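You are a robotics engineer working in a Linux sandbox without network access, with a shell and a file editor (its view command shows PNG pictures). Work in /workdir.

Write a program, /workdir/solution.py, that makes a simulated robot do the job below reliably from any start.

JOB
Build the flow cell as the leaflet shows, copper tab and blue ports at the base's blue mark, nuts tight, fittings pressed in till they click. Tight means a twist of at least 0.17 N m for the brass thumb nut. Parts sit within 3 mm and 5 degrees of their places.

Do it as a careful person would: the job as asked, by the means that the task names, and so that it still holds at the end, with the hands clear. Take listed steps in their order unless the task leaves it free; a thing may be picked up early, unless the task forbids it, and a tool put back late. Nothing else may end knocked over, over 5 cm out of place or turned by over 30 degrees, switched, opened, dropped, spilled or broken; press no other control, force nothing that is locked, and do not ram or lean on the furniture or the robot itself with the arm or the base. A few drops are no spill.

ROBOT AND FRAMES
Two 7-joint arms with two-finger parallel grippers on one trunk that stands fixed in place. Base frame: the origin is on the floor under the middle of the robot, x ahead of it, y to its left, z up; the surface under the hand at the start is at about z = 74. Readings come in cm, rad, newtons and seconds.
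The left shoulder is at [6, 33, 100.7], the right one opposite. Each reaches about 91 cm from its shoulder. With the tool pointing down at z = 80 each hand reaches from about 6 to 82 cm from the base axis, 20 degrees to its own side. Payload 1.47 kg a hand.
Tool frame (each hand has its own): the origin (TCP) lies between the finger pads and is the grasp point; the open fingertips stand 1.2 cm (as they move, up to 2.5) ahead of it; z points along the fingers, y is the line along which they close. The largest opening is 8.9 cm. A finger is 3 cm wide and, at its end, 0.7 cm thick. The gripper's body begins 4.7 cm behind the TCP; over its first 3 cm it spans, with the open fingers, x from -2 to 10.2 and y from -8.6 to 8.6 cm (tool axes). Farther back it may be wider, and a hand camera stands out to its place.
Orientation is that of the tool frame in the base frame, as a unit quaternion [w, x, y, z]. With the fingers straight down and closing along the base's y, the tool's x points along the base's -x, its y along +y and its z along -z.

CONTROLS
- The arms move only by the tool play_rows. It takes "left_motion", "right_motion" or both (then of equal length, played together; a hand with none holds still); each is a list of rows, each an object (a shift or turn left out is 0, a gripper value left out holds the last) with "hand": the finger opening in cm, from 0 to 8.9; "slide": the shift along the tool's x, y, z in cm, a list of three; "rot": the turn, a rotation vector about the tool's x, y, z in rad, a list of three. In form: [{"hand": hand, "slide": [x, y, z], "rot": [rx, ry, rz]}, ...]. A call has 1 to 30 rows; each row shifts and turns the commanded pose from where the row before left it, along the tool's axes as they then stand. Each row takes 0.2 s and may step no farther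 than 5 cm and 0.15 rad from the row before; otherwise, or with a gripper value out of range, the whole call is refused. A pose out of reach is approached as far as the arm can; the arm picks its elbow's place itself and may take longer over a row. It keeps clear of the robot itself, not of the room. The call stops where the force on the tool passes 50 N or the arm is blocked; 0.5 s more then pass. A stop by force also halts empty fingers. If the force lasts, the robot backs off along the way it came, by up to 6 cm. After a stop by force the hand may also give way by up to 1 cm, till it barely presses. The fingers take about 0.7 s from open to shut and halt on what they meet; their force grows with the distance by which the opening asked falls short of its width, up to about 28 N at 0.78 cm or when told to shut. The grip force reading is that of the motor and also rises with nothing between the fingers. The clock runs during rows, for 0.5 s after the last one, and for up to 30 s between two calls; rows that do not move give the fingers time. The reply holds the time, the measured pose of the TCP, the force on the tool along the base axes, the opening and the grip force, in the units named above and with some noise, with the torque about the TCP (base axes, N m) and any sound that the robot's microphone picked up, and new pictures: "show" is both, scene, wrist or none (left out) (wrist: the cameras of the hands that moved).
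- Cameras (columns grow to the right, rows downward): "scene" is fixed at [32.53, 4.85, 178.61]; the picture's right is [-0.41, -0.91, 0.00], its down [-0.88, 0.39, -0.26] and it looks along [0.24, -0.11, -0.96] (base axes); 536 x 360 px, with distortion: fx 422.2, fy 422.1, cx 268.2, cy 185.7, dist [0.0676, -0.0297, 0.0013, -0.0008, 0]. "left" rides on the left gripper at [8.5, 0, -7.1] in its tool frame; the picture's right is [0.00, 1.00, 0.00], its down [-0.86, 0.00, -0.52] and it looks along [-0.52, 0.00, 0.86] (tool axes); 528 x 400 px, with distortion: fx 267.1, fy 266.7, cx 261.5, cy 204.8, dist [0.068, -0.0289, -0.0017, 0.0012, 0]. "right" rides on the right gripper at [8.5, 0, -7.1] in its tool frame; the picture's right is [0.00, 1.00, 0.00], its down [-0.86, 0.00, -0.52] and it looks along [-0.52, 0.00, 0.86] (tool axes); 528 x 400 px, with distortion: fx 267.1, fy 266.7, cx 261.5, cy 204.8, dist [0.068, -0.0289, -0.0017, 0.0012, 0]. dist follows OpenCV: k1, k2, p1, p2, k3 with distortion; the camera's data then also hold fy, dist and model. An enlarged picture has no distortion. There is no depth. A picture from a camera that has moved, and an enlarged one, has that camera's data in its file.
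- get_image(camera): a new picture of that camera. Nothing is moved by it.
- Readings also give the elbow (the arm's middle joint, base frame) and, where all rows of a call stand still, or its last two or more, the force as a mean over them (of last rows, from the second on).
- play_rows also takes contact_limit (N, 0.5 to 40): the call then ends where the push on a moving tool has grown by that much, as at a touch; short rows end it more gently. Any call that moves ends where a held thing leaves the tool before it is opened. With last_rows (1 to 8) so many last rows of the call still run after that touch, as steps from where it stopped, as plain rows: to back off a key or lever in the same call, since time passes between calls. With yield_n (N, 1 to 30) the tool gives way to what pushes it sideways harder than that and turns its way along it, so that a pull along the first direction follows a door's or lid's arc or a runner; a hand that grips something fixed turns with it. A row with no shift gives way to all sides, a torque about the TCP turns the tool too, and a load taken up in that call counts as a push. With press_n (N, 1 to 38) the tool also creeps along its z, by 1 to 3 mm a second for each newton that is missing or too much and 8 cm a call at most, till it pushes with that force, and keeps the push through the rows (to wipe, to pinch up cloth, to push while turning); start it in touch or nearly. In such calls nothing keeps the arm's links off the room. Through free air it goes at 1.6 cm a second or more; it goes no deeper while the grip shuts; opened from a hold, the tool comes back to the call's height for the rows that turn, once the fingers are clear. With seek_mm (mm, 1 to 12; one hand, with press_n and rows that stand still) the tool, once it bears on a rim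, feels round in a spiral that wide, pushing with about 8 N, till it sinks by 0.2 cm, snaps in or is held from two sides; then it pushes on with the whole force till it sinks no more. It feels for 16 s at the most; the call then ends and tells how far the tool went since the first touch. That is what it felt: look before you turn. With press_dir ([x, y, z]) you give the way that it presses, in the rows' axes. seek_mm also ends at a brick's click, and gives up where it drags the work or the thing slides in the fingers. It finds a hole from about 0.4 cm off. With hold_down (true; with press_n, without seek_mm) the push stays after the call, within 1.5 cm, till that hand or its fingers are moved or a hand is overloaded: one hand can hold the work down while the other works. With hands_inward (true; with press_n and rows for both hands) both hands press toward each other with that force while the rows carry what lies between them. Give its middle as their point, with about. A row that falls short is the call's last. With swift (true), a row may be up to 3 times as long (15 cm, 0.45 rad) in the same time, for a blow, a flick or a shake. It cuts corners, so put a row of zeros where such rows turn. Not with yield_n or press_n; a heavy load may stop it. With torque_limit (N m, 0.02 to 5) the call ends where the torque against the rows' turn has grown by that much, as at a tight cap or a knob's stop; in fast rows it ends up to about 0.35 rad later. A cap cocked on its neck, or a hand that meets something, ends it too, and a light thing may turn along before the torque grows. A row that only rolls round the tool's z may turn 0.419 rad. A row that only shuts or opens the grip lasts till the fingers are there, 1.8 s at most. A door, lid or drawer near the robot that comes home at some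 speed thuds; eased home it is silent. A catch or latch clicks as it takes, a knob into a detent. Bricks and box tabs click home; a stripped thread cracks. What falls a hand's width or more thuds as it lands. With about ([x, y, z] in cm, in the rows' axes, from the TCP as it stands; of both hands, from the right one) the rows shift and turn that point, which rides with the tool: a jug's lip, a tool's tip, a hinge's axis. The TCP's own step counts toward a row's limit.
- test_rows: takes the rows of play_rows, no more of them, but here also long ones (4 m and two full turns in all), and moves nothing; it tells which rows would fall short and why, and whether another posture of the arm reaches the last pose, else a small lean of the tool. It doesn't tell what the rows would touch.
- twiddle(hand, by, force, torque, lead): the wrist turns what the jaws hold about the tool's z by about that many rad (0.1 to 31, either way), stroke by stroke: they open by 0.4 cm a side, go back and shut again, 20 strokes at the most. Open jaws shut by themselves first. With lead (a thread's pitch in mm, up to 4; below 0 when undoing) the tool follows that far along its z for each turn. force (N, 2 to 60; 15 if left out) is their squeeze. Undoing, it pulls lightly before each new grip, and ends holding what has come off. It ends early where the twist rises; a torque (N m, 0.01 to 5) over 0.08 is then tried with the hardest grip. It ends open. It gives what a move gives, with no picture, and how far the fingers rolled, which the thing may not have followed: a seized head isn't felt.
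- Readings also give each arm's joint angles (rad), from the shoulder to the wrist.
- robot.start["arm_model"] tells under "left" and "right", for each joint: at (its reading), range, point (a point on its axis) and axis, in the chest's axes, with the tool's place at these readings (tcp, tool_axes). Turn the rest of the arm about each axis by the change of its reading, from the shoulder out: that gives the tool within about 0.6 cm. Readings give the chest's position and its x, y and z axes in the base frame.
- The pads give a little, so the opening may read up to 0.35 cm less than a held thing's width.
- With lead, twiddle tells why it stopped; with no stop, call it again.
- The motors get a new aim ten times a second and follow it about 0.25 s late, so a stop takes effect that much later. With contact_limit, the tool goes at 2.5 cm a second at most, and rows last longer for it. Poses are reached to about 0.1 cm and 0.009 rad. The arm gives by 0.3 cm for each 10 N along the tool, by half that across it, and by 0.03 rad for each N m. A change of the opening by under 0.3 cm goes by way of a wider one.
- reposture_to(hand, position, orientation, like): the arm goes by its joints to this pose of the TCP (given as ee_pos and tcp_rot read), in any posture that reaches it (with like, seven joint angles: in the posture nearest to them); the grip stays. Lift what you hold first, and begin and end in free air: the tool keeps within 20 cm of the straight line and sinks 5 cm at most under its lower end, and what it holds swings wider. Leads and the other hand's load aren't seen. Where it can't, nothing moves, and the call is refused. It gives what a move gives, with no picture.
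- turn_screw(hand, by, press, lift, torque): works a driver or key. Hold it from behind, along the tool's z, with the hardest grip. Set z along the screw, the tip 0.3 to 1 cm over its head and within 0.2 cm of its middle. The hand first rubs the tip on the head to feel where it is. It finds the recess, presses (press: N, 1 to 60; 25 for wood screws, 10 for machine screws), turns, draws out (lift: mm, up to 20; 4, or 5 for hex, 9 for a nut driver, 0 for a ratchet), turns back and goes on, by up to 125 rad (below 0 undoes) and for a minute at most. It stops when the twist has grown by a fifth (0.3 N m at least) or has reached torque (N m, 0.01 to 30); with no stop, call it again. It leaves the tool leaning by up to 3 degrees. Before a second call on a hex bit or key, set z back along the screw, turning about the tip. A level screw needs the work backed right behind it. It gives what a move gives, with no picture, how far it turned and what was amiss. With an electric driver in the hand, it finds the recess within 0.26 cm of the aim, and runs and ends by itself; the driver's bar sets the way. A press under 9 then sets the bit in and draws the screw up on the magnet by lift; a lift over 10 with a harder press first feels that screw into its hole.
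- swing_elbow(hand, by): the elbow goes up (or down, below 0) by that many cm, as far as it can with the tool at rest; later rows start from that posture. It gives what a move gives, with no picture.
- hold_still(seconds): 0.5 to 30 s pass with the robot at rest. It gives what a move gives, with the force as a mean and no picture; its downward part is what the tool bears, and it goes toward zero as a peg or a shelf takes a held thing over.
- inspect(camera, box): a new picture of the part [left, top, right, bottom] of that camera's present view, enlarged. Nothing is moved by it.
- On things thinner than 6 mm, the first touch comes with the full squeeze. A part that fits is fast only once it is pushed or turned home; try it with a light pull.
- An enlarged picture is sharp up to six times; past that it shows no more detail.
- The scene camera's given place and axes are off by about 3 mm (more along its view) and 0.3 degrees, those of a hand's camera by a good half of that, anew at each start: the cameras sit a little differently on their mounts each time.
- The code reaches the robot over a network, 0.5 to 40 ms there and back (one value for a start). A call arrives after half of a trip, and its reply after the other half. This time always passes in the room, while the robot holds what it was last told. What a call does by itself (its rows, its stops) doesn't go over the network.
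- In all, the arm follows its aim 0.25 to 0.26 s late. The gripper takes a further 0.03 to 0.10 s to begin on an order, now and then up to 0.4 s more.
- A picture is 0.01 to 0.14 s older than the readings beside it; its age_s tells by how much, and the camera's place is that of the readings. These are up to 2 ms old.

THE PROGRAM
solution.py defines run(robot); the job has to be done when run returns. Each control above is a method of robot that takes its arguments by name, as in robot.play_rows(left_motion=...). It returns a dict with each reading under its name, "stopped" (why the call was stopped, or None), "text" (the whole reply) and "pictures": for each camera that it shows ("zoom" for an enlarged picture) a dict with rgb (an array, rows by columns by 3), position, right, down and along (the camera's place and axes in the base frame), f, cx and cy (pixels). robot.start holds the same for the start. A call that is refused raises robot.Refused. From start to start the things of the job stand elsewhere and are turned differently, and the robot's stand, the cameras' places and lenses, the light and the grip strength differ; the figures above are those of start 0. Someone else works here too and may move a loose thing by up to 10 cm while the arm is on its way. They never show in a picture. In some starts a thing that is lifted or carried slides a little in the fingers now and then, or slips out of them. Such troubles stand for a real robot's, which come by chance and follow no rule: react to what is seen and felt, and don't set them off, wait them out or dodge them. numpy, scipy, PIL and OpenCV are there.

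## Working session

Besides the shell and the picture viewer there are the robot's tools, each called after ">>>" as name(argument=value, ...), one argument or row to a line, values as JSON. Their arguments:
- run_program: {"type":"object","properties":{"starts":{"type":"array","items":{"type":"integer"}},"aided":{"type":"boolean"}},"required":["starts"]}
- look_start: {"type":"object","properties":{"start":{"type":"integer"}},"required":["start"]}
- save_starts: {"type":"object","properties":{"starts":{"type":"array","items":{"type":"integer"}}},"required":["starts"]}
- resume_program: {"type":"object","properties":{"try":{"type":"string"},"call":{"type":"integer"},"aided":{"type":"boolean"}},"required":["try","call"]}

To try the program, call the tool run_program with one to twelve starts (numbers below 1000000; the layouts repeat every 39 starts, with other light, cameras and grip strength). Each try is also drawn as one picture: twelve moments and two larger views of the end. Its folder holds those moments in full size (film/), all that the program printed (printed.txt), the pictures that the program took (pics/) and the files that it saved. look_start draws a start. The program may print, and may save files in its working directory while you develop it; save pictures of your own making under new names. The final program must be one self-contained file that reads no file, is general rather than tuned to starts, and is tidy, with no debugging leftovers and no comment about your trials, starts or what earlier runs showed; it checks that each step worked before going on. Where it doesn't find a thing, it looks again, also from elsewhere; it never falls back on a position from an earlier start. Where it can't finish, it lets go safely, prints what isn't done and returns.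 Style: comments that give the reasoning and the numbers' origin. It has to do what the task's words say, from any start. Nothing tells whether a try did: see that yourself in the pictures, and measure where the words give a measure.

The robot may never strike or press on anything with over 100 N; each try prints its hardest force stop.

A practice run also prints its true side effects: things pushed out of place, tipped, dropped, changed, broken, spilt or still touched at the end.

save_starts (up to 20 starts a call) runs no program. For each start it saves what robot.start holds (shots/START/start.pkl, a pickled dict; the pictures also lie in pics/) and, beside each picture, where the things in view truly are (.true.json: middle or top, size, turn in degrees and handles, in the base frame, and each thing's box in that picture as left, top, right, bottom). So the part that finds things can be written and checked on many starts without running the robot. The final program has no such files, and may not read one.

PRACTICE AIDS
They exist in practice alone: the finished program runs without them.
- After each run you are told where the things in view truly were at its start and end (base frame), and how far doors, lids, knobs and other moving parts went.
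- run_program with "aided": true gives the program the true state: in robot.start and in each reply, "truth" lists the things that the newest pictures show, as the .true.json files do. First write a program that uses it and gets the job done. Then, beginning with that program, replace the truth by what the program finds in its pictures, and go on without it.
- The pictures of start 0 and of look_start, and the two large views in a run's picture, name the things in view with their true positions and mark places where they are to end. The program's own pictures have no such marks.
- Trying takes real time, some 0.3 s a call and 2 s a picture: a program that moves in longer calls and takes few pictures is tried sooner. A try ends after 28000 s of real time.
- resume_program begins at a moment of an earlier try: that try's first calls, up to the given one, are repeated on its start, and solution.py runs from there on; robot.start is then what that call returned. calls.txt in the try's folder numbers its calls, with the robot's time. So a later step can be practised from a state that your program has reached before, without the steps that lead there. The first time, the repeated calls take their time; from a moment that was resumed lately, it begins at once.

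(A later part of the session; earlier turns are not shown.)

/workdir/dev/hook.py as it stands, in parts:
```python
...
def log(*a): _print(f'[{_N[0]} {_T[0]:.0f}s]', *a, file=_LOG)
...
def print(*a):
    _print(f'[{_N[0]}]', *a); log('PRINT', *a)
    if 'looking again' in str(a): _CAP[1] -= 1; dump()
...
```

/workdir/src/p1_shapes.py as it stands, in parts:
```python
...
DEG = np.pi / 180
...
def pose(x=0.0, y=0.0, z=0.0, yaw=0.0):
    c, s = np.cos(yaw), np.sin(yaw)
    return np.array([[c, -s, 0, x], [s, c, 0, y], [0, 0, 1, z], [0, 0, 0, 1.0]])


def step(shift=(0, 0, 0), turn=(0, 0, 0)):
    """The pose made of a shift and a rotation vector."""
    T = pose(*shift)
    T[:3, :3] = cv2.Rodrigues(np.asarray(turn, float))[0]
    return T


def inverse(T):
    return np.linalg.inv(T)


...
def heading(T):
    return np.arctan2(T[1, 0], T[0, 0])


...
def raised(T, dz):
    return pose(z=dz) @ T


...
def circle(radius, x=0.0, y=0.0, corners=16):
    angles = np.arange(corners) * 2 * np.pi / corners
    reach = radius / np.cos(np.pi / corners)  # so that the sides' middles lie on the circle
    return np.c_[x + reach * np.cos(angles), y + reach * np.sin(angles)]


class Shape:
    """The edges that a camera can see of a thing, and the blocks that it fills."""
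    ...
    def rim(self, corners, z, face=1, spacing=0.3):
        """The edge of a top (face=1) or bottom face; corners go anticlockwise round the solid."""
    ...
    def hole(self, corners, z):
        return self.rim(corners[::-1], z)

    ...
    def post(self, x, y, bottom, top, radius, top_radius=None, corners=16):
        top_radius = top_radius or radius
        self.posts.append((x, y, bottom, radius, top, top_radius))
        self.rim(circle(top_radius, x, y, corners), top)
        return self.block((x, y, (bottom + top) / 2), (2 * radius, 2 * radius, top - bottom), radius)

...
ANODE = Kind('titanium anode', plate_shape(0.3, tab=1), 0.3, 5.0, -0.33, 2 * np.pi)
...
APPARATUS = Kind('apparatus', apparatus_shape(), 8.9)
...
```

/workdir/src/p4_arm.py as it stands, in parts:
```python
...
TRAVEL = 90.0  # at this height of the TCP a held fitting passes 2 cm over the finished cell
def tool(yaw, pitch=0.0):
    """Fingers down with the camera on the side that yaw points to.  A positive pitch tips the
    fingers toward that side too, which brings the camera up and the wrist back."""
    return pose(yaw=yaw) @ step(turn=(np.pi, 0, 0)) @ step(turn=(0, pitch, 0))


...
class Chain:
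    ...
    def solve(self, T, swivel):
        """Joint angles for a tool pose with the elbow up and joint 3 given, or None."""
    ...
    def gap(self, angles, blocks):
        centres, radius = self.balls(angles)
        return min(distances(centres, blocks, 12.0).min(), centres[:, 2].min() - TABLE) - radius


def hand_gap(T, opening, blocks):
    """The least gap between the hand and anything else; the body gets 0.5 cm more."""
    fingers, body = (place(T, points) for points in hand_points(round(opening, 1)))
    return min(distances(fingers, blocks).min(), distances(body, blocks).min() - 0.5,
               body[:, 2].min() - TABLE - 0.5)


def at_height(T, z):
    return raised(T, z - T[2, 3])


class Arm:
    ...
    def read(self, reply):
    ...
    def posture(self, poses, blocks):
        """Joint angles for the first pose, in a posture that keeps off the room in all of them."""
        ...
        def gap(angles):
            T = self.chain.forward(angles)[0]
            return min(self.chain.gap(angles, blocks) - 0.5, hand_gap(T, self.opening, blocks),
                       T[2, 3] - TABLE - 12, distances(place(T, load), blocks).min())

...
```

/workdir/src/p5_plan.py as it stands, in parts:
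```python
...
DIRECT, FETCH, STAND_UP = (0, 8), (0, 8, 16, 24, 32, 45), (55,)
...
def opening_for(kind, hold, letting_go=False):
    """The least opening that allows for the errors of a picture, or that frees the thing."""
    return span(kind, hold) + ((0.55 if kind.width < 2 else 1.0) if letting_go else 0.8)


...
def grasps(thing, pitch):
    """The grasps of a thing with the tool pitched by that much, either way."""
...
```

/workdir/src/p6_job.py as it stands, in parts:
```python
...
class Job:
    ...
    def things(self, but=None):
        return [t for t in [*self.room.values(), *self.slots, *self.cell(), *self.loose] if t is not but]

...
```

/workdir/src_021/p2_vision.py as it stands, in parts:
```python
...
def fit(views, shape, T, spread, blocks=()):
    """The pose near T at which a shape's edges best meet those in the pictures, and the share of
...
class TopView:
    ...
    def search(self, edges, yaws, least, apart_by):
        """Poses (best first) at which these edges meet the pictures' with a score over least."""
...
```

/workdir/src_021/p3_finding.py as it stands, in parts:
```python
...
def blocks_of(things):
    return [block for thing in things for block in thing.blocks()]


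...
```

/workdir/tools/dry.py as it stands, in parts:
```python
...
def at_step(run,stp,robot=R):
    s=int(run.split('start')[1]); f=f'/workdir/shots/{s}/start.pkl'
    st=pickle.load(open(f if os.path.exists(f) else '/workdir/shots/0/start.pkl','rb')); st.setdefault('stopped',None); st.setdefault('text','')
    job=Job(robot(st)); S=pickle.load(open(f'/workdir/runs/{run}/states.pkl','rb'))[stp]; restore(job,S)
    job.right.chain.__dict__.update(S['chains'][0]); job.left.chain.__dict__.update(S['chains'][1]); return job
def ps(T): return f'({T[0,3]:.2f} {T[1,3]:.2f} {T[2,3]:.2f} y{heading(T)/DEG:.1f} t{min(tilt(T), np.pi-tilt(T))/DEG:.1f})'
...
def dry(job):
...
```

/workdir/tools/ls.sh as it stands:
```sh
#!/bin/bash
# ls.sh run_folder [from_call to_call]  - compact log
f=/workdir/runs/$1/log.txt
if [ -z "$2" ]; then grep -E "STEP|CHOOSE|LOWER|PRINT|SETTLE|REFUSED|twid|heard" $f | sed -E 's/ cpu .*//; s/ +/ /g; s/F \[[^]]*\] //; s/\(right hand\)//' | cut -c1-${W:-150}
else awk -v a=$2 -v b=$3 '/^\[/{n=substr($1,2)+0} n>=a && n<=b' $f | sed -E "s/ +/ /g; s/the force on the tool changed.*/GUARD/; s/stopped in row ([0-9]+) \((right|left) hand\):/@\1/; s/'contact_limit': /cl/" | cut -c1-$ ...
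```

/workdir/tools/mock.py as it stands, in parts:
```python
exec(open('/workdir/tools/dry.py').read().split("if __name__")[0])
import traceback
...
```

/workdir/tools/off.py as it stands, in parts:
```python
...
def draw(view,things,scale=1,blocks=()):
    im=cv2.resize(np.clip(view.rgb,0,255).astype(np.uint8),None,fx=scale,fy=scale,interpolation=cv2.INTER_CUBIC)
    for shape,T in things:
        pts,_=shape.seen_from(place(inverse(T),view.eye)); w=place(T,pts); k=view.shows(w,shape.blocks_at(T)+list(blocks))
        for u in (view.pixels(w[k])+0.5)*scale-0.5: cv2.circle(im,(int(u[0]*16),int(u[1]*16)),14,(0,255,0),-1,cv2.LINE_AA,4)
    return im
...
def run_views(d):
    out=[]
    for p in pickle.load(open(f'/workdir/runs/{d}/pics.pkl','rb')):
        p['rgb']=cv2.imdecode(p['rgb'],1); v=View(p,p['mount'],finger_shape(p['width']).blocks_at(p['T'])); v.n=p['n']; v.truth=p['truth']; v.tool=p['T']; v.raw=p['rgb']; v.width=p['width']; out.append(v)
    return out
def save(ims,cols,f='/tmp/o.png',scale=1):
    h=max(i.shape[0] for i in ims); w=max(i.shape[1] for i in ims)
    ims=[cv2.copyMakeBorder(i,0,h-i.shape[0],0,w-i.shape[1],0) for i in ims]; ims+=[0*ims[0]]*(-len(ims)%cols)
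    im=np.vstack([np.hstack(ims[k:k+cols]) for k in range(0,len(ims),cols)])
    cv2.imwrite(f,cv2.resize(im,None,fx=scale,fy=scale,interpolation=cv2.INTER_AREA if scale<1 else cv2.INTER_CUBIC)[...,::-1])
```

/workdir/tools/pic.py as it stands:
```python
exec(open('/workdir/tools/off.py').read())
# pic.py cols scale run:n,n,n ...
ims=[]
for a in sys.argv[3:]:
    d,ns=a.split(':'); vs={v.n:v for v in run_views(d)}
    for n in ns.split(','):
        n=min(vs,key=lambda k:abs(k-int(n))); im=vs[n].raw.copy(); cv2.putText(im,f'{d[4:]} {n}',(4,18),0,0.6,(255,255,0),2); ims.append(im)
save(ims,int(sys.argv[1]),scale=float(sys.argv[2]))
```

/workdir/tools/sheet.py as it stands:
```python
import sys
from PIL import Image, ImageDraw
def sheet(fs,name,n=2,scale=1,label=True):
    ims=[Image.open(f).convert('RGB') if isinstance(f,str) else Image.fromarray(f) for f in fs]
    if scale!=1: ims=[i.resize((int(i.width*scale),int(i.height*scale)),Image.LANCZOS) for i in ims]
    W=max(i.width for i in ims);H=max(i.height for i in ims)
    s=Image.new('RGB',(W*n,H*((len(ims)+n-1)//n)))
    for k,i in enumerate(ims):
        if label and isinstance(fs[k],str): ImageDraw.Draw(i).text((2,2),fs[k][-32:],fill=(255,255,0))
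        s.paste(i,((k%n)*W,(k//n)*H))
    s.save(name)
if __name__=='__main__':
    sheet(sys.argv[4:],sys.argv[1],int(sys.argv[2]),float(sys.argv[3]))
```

```bash
cd /workdir; tools/ls.sh 024_start16 386 396; tools/ls.sh 024_start16 598 612;  python3 tools/pic.py 3 0.75 024_start16:389,399,455,601,612,692; grep -n "base" runs/024_start16/log.txt | awk 'NR>28' | head -12 | cut -c1-140
```

```text
[386 902s] play r 8 [57.98, -30.88, 90.01] w 2.47 F [-0.7, -0.2, -0.4] q3 -0.0 q7 0.0
[387 905s] repo r 0 [61.83, -15.8, 90.08] w 2.47 F [0.3, 0.7, -0.2] q3 0.0 q7 0.1
[388 906s] play r 2 [61.93, -15.8, 87.0] w 2.47 F [-0.1, -0.4, 0.3] q3 0.0 q7 0.1
[389 906s] measure thumb nut (61.94 -15.82 84.23 y9.4 t0.1) d [-0. -0.03 0.02 0.02 -0.08 -0. ] score 0.52
[389 906s] measure thumb nut (61.69 -15.84 83.47 y9.4 t17.0) d [ -0.25 -0.01 -0.74 0.01 -16.87 0.02] score 0.49
[389 906s] measure base (63.79 -20.79 74.00 y144.4 t0.0) d [ 0.13 -0.01 0. 0. 0. -0.11] score 0.69
[390 907s] play r 1 [61.77, -15.67, 86.97] w 2.47 F [-0.6, 0.1, -0.6] q3 0.0 q7 0.1
[391 908s] play r 4 {cl5} [61.82, -15.66, 85.41] w 2.47 F [-0.7, 0.6, 0.5] q3 0.0 q7 0.1
[392 911s] play r 11 {cl10} [61.76, -15.66, 84.44] w 2.47 F [-0.4, 0.2, -0.3] q3 0.0 q7 0.1
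[393 912s] play r 3 {cl10} [61.77, -15.66, 83.94] w 2.47 F [0.3, 0.2, 0.4] q3 0.0 q7 0.1
[393 912s] LOWER short -0.43 off [-0.02 0.01]
[394 913s] play r 4 [61.75, -15.66, 84.96] w 2.47 F [-0.4, -0.2, -0.5] q3 0.0 q7 0.1
[395 914s] play r 2 [61.81, -15.69, 86.99] w 2.47 F [0.3, -0.5, -1.3] q3 0.0 q7 0.1
[396 916s] play r 2 [61.79, -15.67, 89.99] w 2.47 F [0.3, -0.5, -1.4] q3 0.0 q7 0.1
[598 1221s] play r 3 {cl10} [61.79, -15.62, 83.99] w 2.47 F [0.4, 0.5, -1.2] q3 0.0 q7 -0.1
[598 1221s] LOWER short -0.39 off [-0.04 0.01]
[599 1222s] play r 4 [61.81, -15.65, 85.05] w 2.47 F [0.2, 0.5, -1.1] q3 0.0 q7 -0.1
[600 1224s] play r 2 [61.82, -15.62, 86.9] w 2.47 F [-1.4, 0.1, -1.3] q3 0.0 q7 -0.1
[601 1225s] play r 1 [61.8, -15.64, 87.01] w 2.47 F [-0.2, 0.0, -0.4] q3 0.0 q7 -0.1
[602 1225s] measure thumb nut (61.78 -15.69 84.22 y24.3 t0.3) d [ 0. -0. -0. -0. -0.11 0. ] score 0.51
[602 1225s] measure thumb nut (61.61 -15.77 83.54 y24.4 t17.3) d [ -0.18 0. -0.69 -0.01 -17.13 0.01] score 0.50
[602 1225s] measure base (63.79 -20.76 74.00 y144.4 t0.0) d [ 0. -0. 0. 0. 0. 0.01] score 0.69
[603 1226s] play r 1 [61.81, -15.58, 86.98] w 2.47 F [-0.5, -0.1, -0.2] q3 0.0 q7 -0.1
[604 1228s] play r 4 {cl5} [61.88, -15.56, 85.42] w 2.47 F [0.9, -0.1, -0.5] q3 0.0 q7 -0.1
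[605 1230s] play r 11 {cl10} [61.98, -15.53, 85.03] w 2.47 F [-0.6, 1.2, 7.5] q3 0.0 q7 -0.1
[606 1232s] play r 5 {cl10} [62.11, -15.47, 84.61] w 2.41 F [-1.7, -1.4, 15.2] q3 0.0 q7 -0.1
[606 1232s] LOWER short 0.22 off [0.31 0.01]
[607 1232s] play r 6 {cl10} [62.01, -15.52, 84.37] w 2.41 F [0.3, 0.0, 0.0] q3 0.0 q7 -0.1 @1 GUARD
[608 1234s] play r 4 {cl10} [62.02, -15.51, 84.4] w 2.41 F [-1.8, -1.7, 4.8] q3 0.0 q7 -0.1
[608 1234s] SETTLE short 0.01 off [0.21 0.01]
[609 1235s] play r 1 [62.02, -15.51, 84.4] w 3.47 F [0.7, 0.2, -0.4] q3 0.0 q7 -0.1
[610 1237s] play r 6 [62.0, -15.49, 86.91] w 3.47 F [-0.2, -0.2, -0.1] q3 0.0 q7 -0.1
[611 1238s] play r 2 [61.99, -15.5, 89.99] w 3.47 F [0.1, 0.1, -1.3] q3 0.0 q7 -0.1
[612 1238s] measure base (63.79 -20.76 74.00 y144.4 t0.0) d [-0. 0. 0. 0. 0. 0.02] score 0.69
[612 1238s] measure thumb nut (61.80 -15.64 81.08 y144.4 t0.0) d [ 0. -0. -0.52 0. 0. 0. ] score 0.39
[612 1238s] STEP 15 screw on nut 4
[612 1238s] CHOOSE thumb nut (74.51 -50.73 74.00 y0.0 t0.0) right (74.25 -50.58 76.98 y-30.0 t8.0) direct cpu 4.2
431:[332 666s]   measure base (63.87 -20.69 74.00 y143.7 t0.0) d [-0.01  0.03  0.    0.    0.    0.19] score 0.67
440:[340 741s]   measure base (63.85 -20.73 74.00 y144.0 t0.0) d [-0.01  0.04  0.    0.    0.    0.28] score 0.70
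449:[348 804s]   measure base (63.90 -20.85 74.00 y144.5 t0.0) d [-0.11  0.07  0.    0.    0.    0.55] score 0.69
458:[356 847s]   measure base (63.89 -20.87 74.00 y144.5 t0.0) d [-0.    0.02  0.    0.    0.   -0.04] score 0.65
504:[389 906s]   measure base (63.79 -20.79 74.00 y144.4 t0.0) d [ 0.13 -0.01  0.    0.    0.   -0.11] score 0.69
517:[399 919s]   measure base (63.79 -20.76 74.00 y144.4 t0.0) d [ 0.02 -0.02  0.    0.    0.    0.  ] score 0.68
529:[408 929s]   measure base (63.79 -20.78 74.00 y144.4 t0.0) d [-0.01  0.02  0.    0.    0.   -0.01] score 0.67
540:[416 939s]   measure base (63.80 -20.77 74.00 y144.4 t0.0) d [-0.01 -0.01  0.    0.    0.    0.01] score 0.67
592:[456 1007s]   measure base (63.79 -20.76 74.00 y144.4 t0.0) d [ 0.02 -0.01  0.    0.    0.   -0.03] score 0.70
605:[466 1019s]   measure base (63.79 -20.79 74.00 y144.4 t0.0) d [-0.02  0.02  0.    0.    0.    0.03] score 0.67
617:[475 1030s]   measure base (63.80 -20.77 74.00 y144.4 t0.0) d [ 0.   -0.02  0.    0.    0.   -0.03] score 0.67
628:[483 1039s]   measure base (63.78 -20.77 74.00 y144.4 t0.0) d [0.02 0.01 0.   0.   0.   0.04] score 0.69
```

View /tmp/o.png

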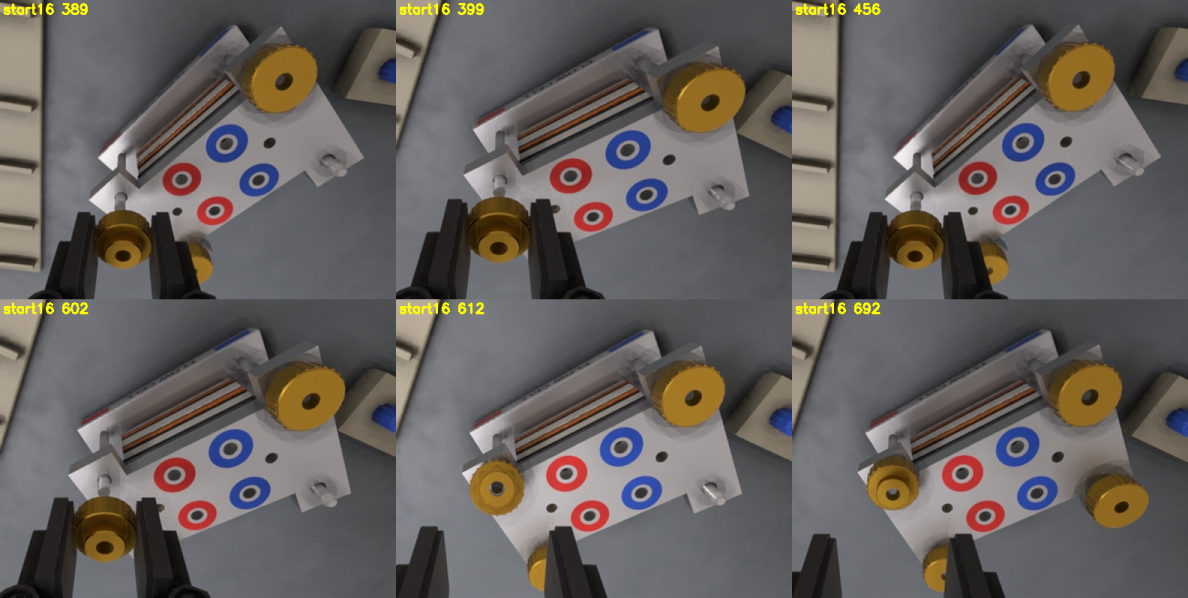

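```bash
cd /workdir; for f in runs/02[1-4]_start*/log.txt; do grep -H -B3 "is no longer in" $f | grep -E "play|repo|PRINT" | sed -E 's/runs\///; s/\/log.txt//; s/ +/ /g; s/F \[[^]]*\] //; s/stopped in row ([0-9]+).*left the tool.*/LEFT@\1/' | cut -c1-130; done; grep -c "has slid" runs/024_start*/log.txt
```

```text
024_start12-[60 118s] play r 1 [62.06, -20.74, 86.11] w 4.99 q3 0.0 q7 -1.3
024_start12-[61 120s] play r 7 {'contact_limit': 5} [62.11, -20.72, 84.45] w 4.09 q3 0.0 q7 -1.3 LEFT@5
024_start12:[61 120s] PRINT the gasket is no longer in the right hand; looking again
024_start12-[139 262s] play r 1 [56.96, 10.51, 77.43] w 5.02 q3 0.0 q7 0.5
024_start12-[140 264s] play r 5 [56.94, 10.46, 78.64] w 5.02 q3 0.0 q7 0.5
024_start12-[141 266s] play r 8 [56.95, 10.59, 89.92] w 4.24 q3 0.0 q7 0.5 heard: thud LEFT@8
024_start12:[141 266s] PRINT the gasket is no longer in the right hand; looking again
024_start16-[362 859s] play r 1 [60.17, -34.99, 76.81] w 2.45 q3 -0.0 q7 -0.0
024_start16-[363 860s] play r 5 [60.16, -34.99, 78.05] w 2.45 q3 -0.0 q7 -0.0
024_start16-[364 862s] play r 8 [60.33, -34.91, 88.14] w 1.7 q3 -0.0 q7 -0.0 LEFT@8
024_start16:[364 862s] PRINT the thumb nut is no longer in the right hand; looking again
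024_start16-[618 1251s] play r 1 [74.07, -50.59, 76.91] w 2.47 q3 -0.5 q7 0.0
024_start16-[619 1253s] play r 4 [74.06, -50.55, 78.13] w 2.51 q3 -0.5 q7 0.1
024_start16-[620 1254s] play r 8 [74.07, -50.54, 80.86] w 1.68 q3 -0.5 q7 0.1 LEFT@4
024_start16:[620 1254s] PRINT the thumb nut is no longer in the right hand; looking again
024_start19-[251 435s] play l 4 [65.32, 19.85, 78.61] w 5.01 q3 0.0 q7 0.1
024_start19-[252 437s] play l 8 [65.29, 19.84, 89.97] w 5.01 q3 0.0 q7 0.1
024_start19-[253 440s] repo l 0 [61.22, 16.74, 90.22] w 4.21 q3 0.0 q7 -1.1 heard: thud stopped (left hand): the held thing left t
024_start19:[253 440s] PRINT the titanium anode is no longer in the left hand; looking again
024_start6-[171 362s] play r 5 [61.31, 4.1, 78.57] w 4.99 q3 0.0 q7 0.5
024_start6-[172 364s] play r 8 [61.25, 4.14, 89.99] w 4.99 q3 0.0 q7 0.5
024_start6-[173 365s] repo r 0 [65.92, -9.39, 90.02] w 4.24 q3 -0.0 q7 0.3
024_start6:[173 365s] PRINT the gasket is no longer in the right hand; looking again
runs/024_start0/log.txt:3
runs/024_start1/log.txt:0
runs/024_start11/log.txt:0
runs/024_start12/log.txt:0
runs/024_start15/log.txt:0
runs/024_start16/log.txt:0
runs/024_start18/log.txt:1
runs/024_start19/log.txt:0
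runs/024_start5/log.txt:1
runs/024_start6/log.txt:0
runs/024_start8/log.txt:0
runs/024_start9/log.txt:0
```

```bash
cd /workdir; python3 - <<'E'
exec(open('/workdir/tools/off.py').read())
for r,lo,hi in (('024_start6',173,200),('024_start12',61,200),('024_start19',253,280)):
    print(r,[v.n for v in run_views(r) if lo<=v.n<=hi])
E
grep -E "PRINT" runs/024_start6/log.txt runs/024_start12/log.txt | cut -c1-150; python3 tools/pic.py 2 1 024_start6:180,184,186,188; python3 -c "import cv2; print(cv2.__version__, hasattr(cv2,'createLineSegmentDetector'))"; grep -l "no longer" runs/02[1-3]_start*/printed.txt
```

```text
024_start6 [176, 178, 180, 182, 184, 186, 190, 197]
024_start12 [66, 68, 70, 72, 74, 76, 79, 87, 95, 98, 106, 114, 117, 125, 133, 136, 144, 146, 148, 150, 152, 154, 157, 165, 173, 176, 184, 192, 195]
024_start19 [257, 259, 263, 265, 267, 269, 272, 280]
runs/024_start6/log.txt:[31 47s] PRINT the base is out of reach and there is no room to draw it nearer; looking again
runs/024_start6/log.txt:[44 90s] PRINT the base is out of reach and there is no room to draw it nearer; looking again
runs/024_start6/log.txt:[173 365s] PRINT the gasket is no longer in the right hand; looking again
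runs/024_start6/log.txt:[242 495s] PRINT there is no room to grasp the gasket; looking again
runs/024_start6/log.txt:[331 665s] PRINT there is no room to grasp the gasket; looking again
runs/024_start6/log.txt:[344 679s] PRINT there is no room to grasp the gasket; looking again
runs/024_start6/log.txt:[359 724s] PRINT there is no room to grasp the gasket; looking again
runs/024_start6/log.txt:[372 767s] PRINT there is no room to grasp the gasket; looking again
runs/024_start6/log.txt:[385 810s] PRINT there is no room to grasp the gasket; looking again
runs/024_start6/log.txt:[386 843s] PRINT Not done: stack the gasket; stack the titanium anode; stack the end plate; screw on nut 1; screw on nut 2; sc
runs/024_start6/log.txt:[386 843s] PRINT sim 843 s, real 1407 s, cpu 361 s
runs/024_start12/log.txt:[61 120s] PRINT the gasket is no longer in the right hand; looking again
runs/024_start12/log.txt:[141 266s] PRINT the gasket is no longer in the right hand; looking again
runs/024_start12/log.txt:[230 427s] PRINT there is no room to grasp the gasket; looking again
runs/024_start12/log.txt:[243 442s] PRINT there is no room to grasp the gasket; looking again
runs/024_start12/log.txt:[256 485s] PRINT there is no room to grasp the gasket; looking again
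runs/024_start12/log.txt:[269 527s] PRINT there is no room to grasp the gasket; looking again
runs/024_start12/log.txt:[282 569s] PRINT there is no room to grasp the gasket; looking again
runs/024_start12/log.txt:[283 601s] PRINT Not done: stack the gasket; stack the titanium anode; stack the end plate; screw on nut 1; screw on nut 2; s
runs/024_start12/log.txt:[283 601s] PRINT sim 601 s, real 1020 s, cpu 233 s
4.12.0 True
```

View /tmp/o.png

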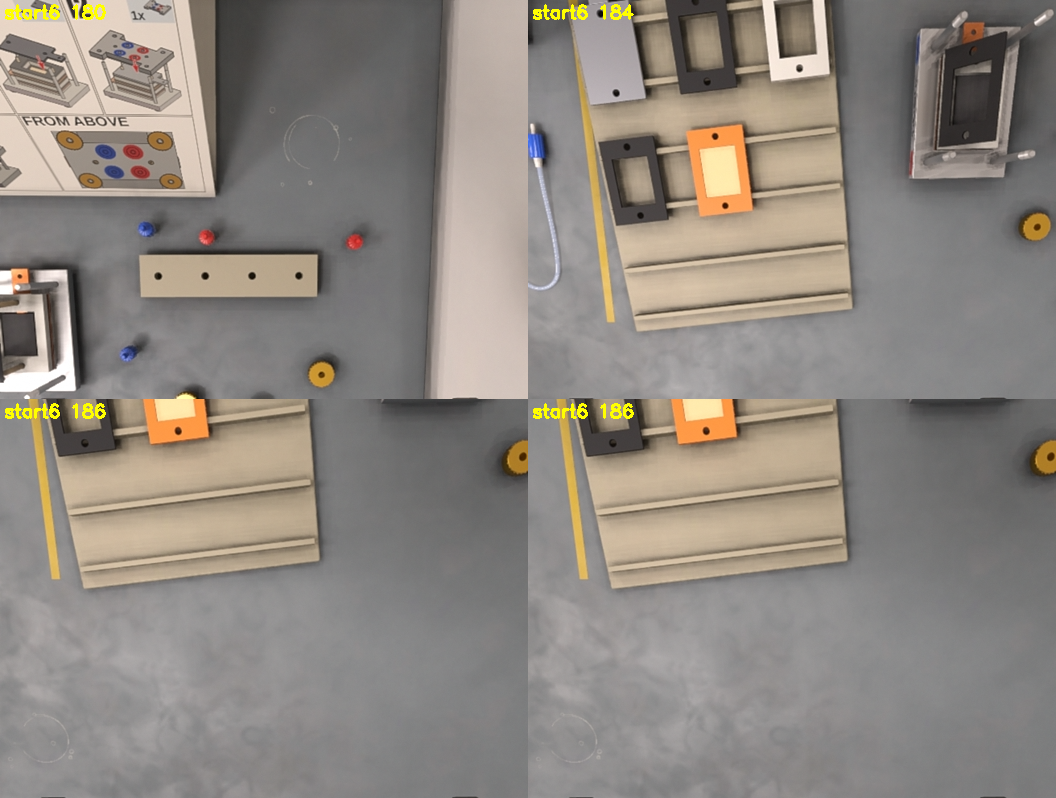

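```bash
cd /workdir; grep -A22 SURVEY runs/024_start9/log.txt | tail -22 | cut -c1-90 | head -9; grep -A8 SURVEY runs/024_start0/log.txt | tail -9 | cut -c1-90; grep "BASE\|measure base" runs/024_start0/log.txt | tail -1; python3 - <<'E'
exec(open('/workdir/tools/off.py').read())
a=run_views('024_start9'); b=run_views('024_start0')
print([v.n for v in a][-14:],[v.n for v in b][-8:])
ims=[a[-3].raw,[v for v in a if v.tool[1,3]>12 and v.tool[2,3]>105][0].raw,b[-3].raw,b[-4].raw]
save(ims,2)
E
```

```text
[326 621s]     repo r 0  [55.1, 3.81, 108.9] w 8.9 F [0.6, 0.8, 0.1] q3 0.0 q7 0.3
--
[329 622s] SURVEY cpu 33 
      wall (65.00 -48.80 74.20 y0.0 t0.0) 1.00 
      leaflet (79.51 -9.06 74.26 y-0.0 t1.3) 0.64 
      apparatus (75.50 32.22 74.00 y-0.1 t0.0) 0.76 
      fitting holder (71.28 -29.05 74.00 y90.0 t0.0) 0.90 
      end plate (39.13 -12.32 74.00 y-125.1 t0.0) 0.86 
      titanium anode (73.53 21.99 75.50 y-1.4 t0.0) 0.88 
[816 2069s] SURVEY cpu 8 
      wall (54.60 -54.60 74.20 y0.0 t0.0) 1.00 
      leaflet (79.67 -11.35 74.30 y-1.4 t1.2) 0.59 
      apparatus (75.95 27.54 74.00 y-0.3 t0.0) 0.79 
      fitting holder (71.14 -29.20 74.00 y90.2 t0.0) 0.94 
      blue fitting (72.03 -8.99 74.00 y0.0 t0.0) 0.71
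[816 2069s] STEP 20 press in a blue fitting
[816 2069s] PRINT there is no room to grasp the blue fitting; looking again
[816 2069s] Traceback (most recent call last):
[764 1912s]   measure base (63.04 -8.08 74.00 y5.7 t0.0) d [ 0.05 -0.02  0.    0.    0.   -0.24] score 0.79
[299, 301, 306, 308, 310, 312, 314, 316, 319, 321, 323, 325, 327, 329] [801, 803, 806, 808, 810, 812, 814, 816]
```

View /tmp/o.png

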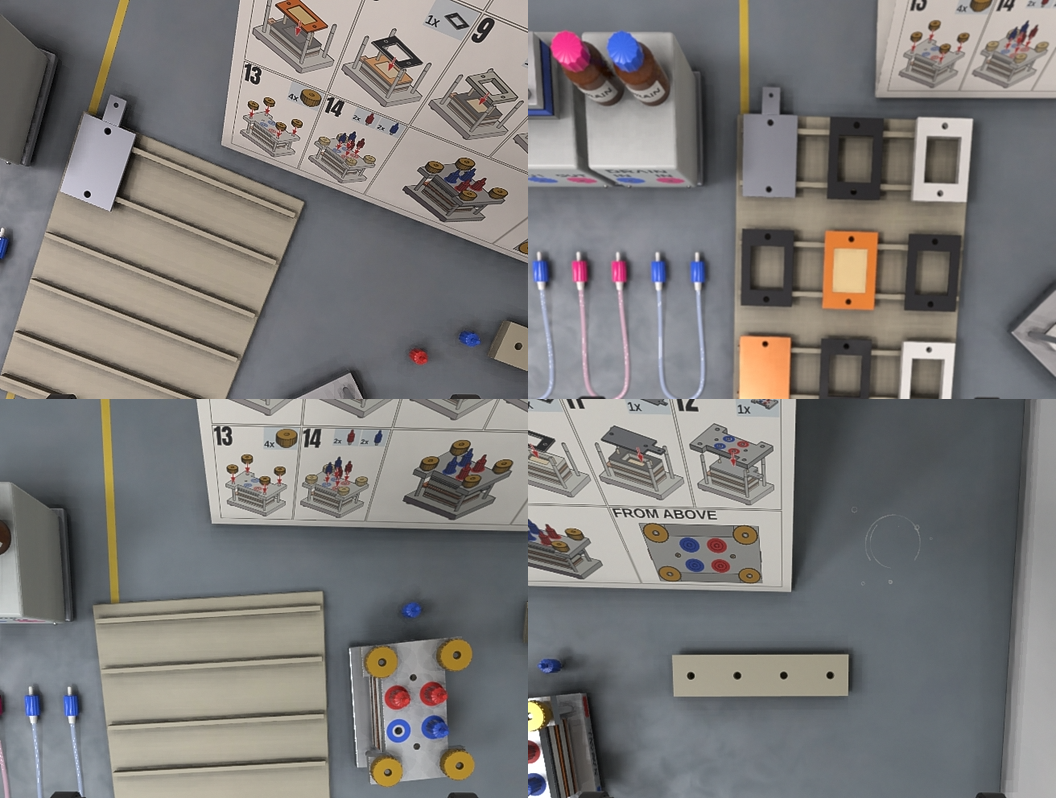

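```bash
cd /workdir; cat > /tmp/a.py <<'E'
exec(open('/workdir/tools/dry.py').read().split("ONLY=")[0])
def report(job,thing,pitches):
    bl=blocks_of(job.things(but=thing))
    for arm in (job.right,job.left):
        for p in pitches:
            rows=[]
            for T in grasps(thing,p*DEG):
                op=opening_for(thing.kind,inverse(T)@thing.T)
                a=[arm.chain.solve(T,s) for s in (0,-.3,.3,-.6,.6,-1,1)]; a=[x for x in a if x is not None]
                if not a: continue
                g=min(hand_gap(raised(T,dz),op,bl) for dz in (0,1,2.5,5,9)); ag=max(arm.chain.gap(x,bl) for x in a)
                rows.append((round(g,2),round(ag,1),round(heading(T)/DEG),arm.posture([at_height(T,TRAVEL),T],bl) is not None))
            print(arm.name,p,len(rows),sorted(rows,reverse=True)[:4])
job=at_step('024_start9',10); t=[t for t in job.loose if t.kind is ANODE][0]; print(ps(t.T),ps(job.room[APPARATUS].T)); report(job,t,FETCH)
job=at_step('024_start0',20); t=job.loose[0]; print(ps(t.T),ps(job.base)); report(job,t,FETCH)
E
python3 /tmp/a.py
```

```text
(73.56 22.00 75.50 y-1.4 t0.0) (75.50 32.22 74.00 y-0.1 t0.0)
right 0 0 []
right 8 0 []
right 16 0 []
right 24 0 []
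right 32 0 []
right 45 0 []
left 0 2 [(np.float64(-0.78), np.float64(1.6), 179, False), (np.float64(-0.78), np.float64(1.6), -1, False)]
left 8 2 [(np.float64(-0.8), np.float64(2.3), 179, False), (np.float64(-0.8), np.float64(2.3), -1, False)]
left 16 2 [(np.float64(-0.81), np.float64(3.1), 179, True), (np.float64(-0.81), np.float64(3.1), -1, True)]
left 24 6 [(np.float64(-0.8), np.float64(3.5), 179, True), (np.float64(-0.8), np.float64(3.5), -1, True), (np.float64(-0.82), np.float64(4.4), 179, True), (np.float64(-0.82), np.float64(4.4), -1, True)]
left 32 6 [(np.float64(-0.82), np.float64(6.3), 179, True), (np.float64(-0.82), np.float64(6.3), -1, True), (np.float64(-0.82), np.float64(4.9), 179, True), (np.float64(-0.82), np.float64(4.9), -1, True)]
left 45 6 [(np.float64(0.1), np.float64(6.5), -1, True), (np.float64(-0.43), np.float64(6.5), 179, True), (np.float64(-0.83), np.float64(6.2), 179, True), (np.float64(-0.83), np.float64(6.2), -1, True)]
(72.10 -8.99 74.00 y0.0 t0.0) (63.04 -8.08 74.00 y5.7 t0.0)
right 0 24 [(np.float64(0.37), np.float64(5.3), 0, False), (np.float64(-0.17), np.float64(5.3), -15, False), (np.float64(-0.29), np.float64(5.3), 15, False), (np.float64(-0.33), np.float64(5.3), 180, False)]
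right 8 30 [(np.float64(-0.55), np.float64(4.6), 0, True), (np.float64(-0.57), np.float64(4.6), 45, True), (np.float64(-0.57), np.float64(4.6), -135, True), (np.float64(-0.61), np.float64(4.6), 180, True)]
right 16 26 [(np.float64(-0.86), np.float64(4.6), 105, False), (np.float64(-0.86), np.float64(4.6), -75, False), (np.float64(-0.96), np.float64(4.0), 30, True), (np.float64(-0.96), np.float64(4.0), -150, True)]
right 24 24 [(np.float64(-0.81), np.float64(5.5), 105, True), (np.float64(-0.81), np.float64(5.5), -75, True), (np.float64(-1.01), np.float64(3.7), -60, True), (np.float64(-1.1), np.float64(4.4), 75, True)]
right 32 24 [(np.float64(-0.67), np.float64(5.8), 105, True), (np.float64(-0.67), np.float64(5.8), -75, True), (np.float64(-1.1), np.float64(3.3), 45, True), (np.float64(-1.1), np.float64(3.3), -135, True)]
right 45 24 [(np.float64(-0.06), np.float64(6.0), 105, True), (np.float64(-0.06), np.float64(6.0), -75, True), (np.float64(-0.75), np.float64(5.6), 90, True), (np.float64(-0.94), np.float64(5.6), -90, True)]
left 0 0 []
left 8 0 []
left 16 4 [(np.float64(-1.05), np.float64(3.9), 150, False), (np.float64(-1.05), np.float64(3.9), -30, False), (np.float64(-1.28), np.float64(4.2), 135, False), (np.float64(-1.28), np.float64(4.2), -45, False)]
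left 24 12 [(np.float64(-0.91), np.float64(4.0), 105, False), (np.float64(-0.91), np.float64(3.9), -75, False), (np.float64(-1.01), np.float64(3.7), -60, True), (np.float64(-1.1), np.float64(2.8), -30, True)]
left 32 14 [(np.float64(-1.09), np.float64(3.3), 105, True), (np.float64(-1.09), np.float64(3.3), -75, True), (np.float64(-1.14), np.float64(1.6), 0, False), (np.float64(-1.17), np.float64(1.6), 180, False)]
left 45 16 [(np.float64(-1.1), np.float64(3.9), 90, True), (np.float64(-1.1), np.float64(3.9), -90, True), (np.float64(-1.19), np.float64(2.7), 105, True), (np.float64(-1.19), np.float64(2.7), -75, True)]
```

```bash
cd /workdir; cat > /tmp/a.py <<'E'
exec(open('/workdir/tools/off.py').read())
vs={v.n:v for v in run_views('024_start16')}
print([n for n in vs if 378<n<460])
def nut(r,h):
    s=Shape().post(0,0,h,1.6,1.23,corners=32).rim(circle(1.23,corners=24),h,-1).post(0,0,0,h,r,corners=4).rim(circle(r,corners=24),0,-1)
    s.rim(circle(0.33,corners=24)[::-1],0,-1)
    return s.hole(circle(0.33,corners=24),1.6)
ims=[]
for n,xy in ((381,(58.06,-30.94)),(448,(48.1,-16.15)),(514,(48.1,-16.1))):
    n=min(vs,key=lambda k:abs(k-n)); v=vs[n]; T=pose(*xy,75.6)@step(turn=(np.pi,0,0)); res=[]
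    for r in (0.6,0.65,0.7,0.75):
        for h in (0.5,0.6,0.7,0.8):
            S,sc=fit([v],nut(r,h),T,[.35,.35,0,0,0,0]); res.append((round(sc,2),r,h,S))
    res.sort(key=lambda a:-a[0]); print(n,[a[:3] for a in res[:5]], 'upright',fit([v],nut(*res[0][1:3]),pose(*xy,74),[.35,.35,0,0,0,0])[1]); ims.append(draw(v,[(nut(*res[0][1:3]),res[0][3])]))
save(ims,3,scale=0.8)
E
python3 /tmp/a.py
```

```text
[381, 389, 399, 408, 416, 426, 435, 437, 439, 441, 443, 445, 448, 456]
381 [(0.86, 0.75, 0.6), (0.85, 0.75, 0.5), (0.8, 0.75, 0.7), (0.76, 0.75, 0.8), (0.68, 0.7, 0.5)] upright 0.5545314331929968
448 [(0.83, 0.75, 0.5), (0.83, 0.75, 0.6), (0.77, 0.75, 0.7), (0.74, 0.75, 0.8), (0.66, 0.7, 0.5)] upright 0.5139978829688273
514 [(0.84, 0.75, 0.5), (0.84, 0.75, 0.6), (0.78, 0.75, 0.7), (0.76, 0.75, 0.8), (0.66, 0.7, 0.5)] upright 0.5441111773940541
```

View /tmp/o.png

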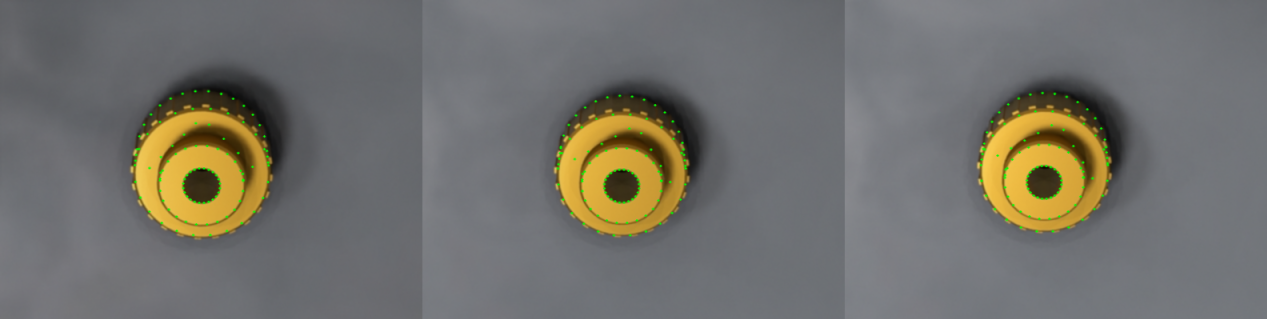

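```bash
cd /workdir; python3 - <<'E'
import re,glob,collections,numpy as np
S=collections.defaultdict(list)
for f in glob.glob('runs/024_start*/log.txt'):
    L=open(f).read().split('\n'); want=False
    for l in L:
        if 'CHOOSE' in l: want=True
        m=re.search(r'measure ([a-z ]+) \(.* t([\d.]+)\).*score ([\d.]+)',l)
        if m and want: S[m[1]+(' lying' if float(m[2])>45 else '')].append(float(m[3])); want=False
for k,v in S.items(): print(k,len(v),np.percentile(v,[0,5,20,50,100]).round(2))
E
for s in 0 5 18; do grep -B3 "has slid" runs/024_start$s/log.txt | grep -v "repo\|play" | sed -E 's/ +/ /g' | cut -c1-130; done; grep -B4 -A1 "has slid" runs/024_start18/log.txt | head -3| cut -c1-130; grep -H "pop" runs/024_start*/log.txt | cut -c1-170; grep -B1 "closed to" runs/024_start{0,15}/log.txt | cut -c1-160
```

```text
copper cathode 14 [0.69 0.69 0.72 0.74 0.79]
gasket 69 [0.54 0.6  0.79 0.87 0.9 ]
felt pad 17 [0.75 0.76 0.79 0.88 0.95]
flow frame 29 [0.62 0.73 0.94 0.95 0.97]
membrane 15 [0.61 0.64 0.9  0.92 0.94]
titanium anode 18 [0.53 0.53 0.58 0.78 0.86]
end plate 9 [0.79 0.82 0.88 0.9  0.92]
thumb nut 53 [0.58 0.59 0.79 0.81 0.84]
red fitting 16 [0.7  0.74 0.75 0.78 0.82]
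blue fitting 13 [0.7  0.7  0.73 0.8  0.83]
red fitting lying 1 [0.71 0.71 0.71 0.71 0.71]
blue fitting lying 4 [0.67 0.67 0.69 0.7  0.72]
[79 149s] measure felt pad (58.31 -12.07 84.29 y-165.0 t0.4) d [ 0.01 0.01 0.05 0.01 0.31 -0.02] score 0.62
[79 149s] measure felt pad (57.99 -12.11 83.97 y-165.0 t1.8) d [ 0.33 -0.03 -0.27 0.03 -1.81 -0.06] score 0.78
[79 149s] measure base (58.45 -12.01 74.00 y15.2 t0.0) d [0.12 0.02 0. 0. 0. 0.11] score 0.69
[79 149s] PRINT the felt pad has slid in the fingers; looking again
--
[337 570s] measure thumb nut (54.83 -16.05 83.95 y15.1 t0.9) d [ 0.02 -0. -0.22 0.01 0.53 -0. ] score 0.42
[337 570s] measure thumb nut (54.48 -16.14 84.84 y15.0 t33.1) d [-0.35 -0. 0.67 -0.01 32.59 -0.08] score 0.77
[337 570s] measure base (58.39 -12.03 74.00 y14.9 t0.0) d [-0.05 -0.02 0. 0. 0. -0.11] score 0.78
[337 570s] PRINT the thumb nut has slid in the fingers; looking again
--
[466 885s] measure thumb nut (67.48 -4.81 83.98 y18.9 t0.3) d [ 0.01 0. -0.12 -0. 0.47 -0. ] score 0.38
[466 885s] measure thumb nut (67.59 -4.76 84.68 y18.9 t21.7) d [ 0.12 0.01 0.59 -0. 21.68 0.04] score 0.58
[466 885s] measure base (62.95 -8.13 74.00 y5.0 t0.0) d [-0.16 0.03 0. 0. 0. 1.02] score 0.65
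[466 885s] PRINT the thumb nut has slid in the fingers; looking again
[402 909s] measure thumb nut (47.81 -6.39 83.96 y32.6 t0.9) d [ 0.01 0.02 -0.19 -0.01 0.63 -0. ] score 0.40
[402 909s] measure thumb nut (47.95 -6.30 85.08 y32.4 t26.4) d [ 0.17 0.02 0.93 -0.02 26.01 -0.14] score 0.69
[402 909s] measure base (51.60 -10.30 74.00 y167.5 t0.0) d [-0. -0.02 0. 0. 0. -0.03] score 0.70
[402 909s] PRINT the thumb nut has slid in the fingers; looking again
[633 1658s] measure blue fitting (52.08 -13.03 84.17 y19.3 t6.8) d [-0.34 0.01 -0.03 -0.01 6.8 0. ] score 0.63
[633 1658s] measure base (53.80 -11.32 74.00 y4.3 t0.0) d [ 0.04 -0.01 0. 0. 0. -0.02] score 0.72
[633 1658s] measure end plate (53.79 -11.30 79.63 y4.6 t0.0) d [-0.01 0.03 0. 0. 0. 0.3 ] score 0.63
[633 1658s] PRINT the blue fitting has slid in the fingers; looking again
[633 1658s]   measure blue fitting (52.40 -12.91 84.11 y19.3 t0.5) d [-0.    0.01 -0.09  0.    0.5   0.  ] score 0.44
[633 1658s]   measure blue fitting (52.08 -13.03 84.17 y19.3 t6.8) d [-0.34  0.01 -0.03 -0.01  6.8   0.  ] score 0.63
[633 1658s]   measure base (53.80 -11.32 74.00 y4.3 t0.0) d [ 0.04 -0.01  0.    0.    0.   -0.02] score 0.72
runs/024_start1/log.txt:[717 1915s]     play r 1  [58.35, -12.49, 84.08] w 1.8 F [0.4, 0.6, -0.8] q3 0.0 q7 0.7 heard: pop
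runs/024_start5/log.txt:[682 1759s]     play r 1  [52.55, -12.14, 84.11] w 1.75 F [-0.1, 1.2, -0.2] q3 0.0 q7 0.6 heard: pop
runs/024_start0/log.txt-[529 1106s]     play r 1  [60.21, -20.19, 76.75] w 1.64 F [0.0, 0.4, -0.1] q3 -0.0 q7 -0.0
runs/024_start0/log.txt:[529 1106s] PRINT the fingers closed to 1.64 cm on the thumb nut; looking again
--
runs/024_start15/log.txt-[55 117s]     play r 1  [36.12, 20.23, 76.68] w 4.24 F [-0.3, -0.5, 6.2] q3 0.0 q7 1.1
runs/024_start15/log.txt:[55 117s] PRINT the fingers closed to 4.24 cm on the copper cathode; looking again
```

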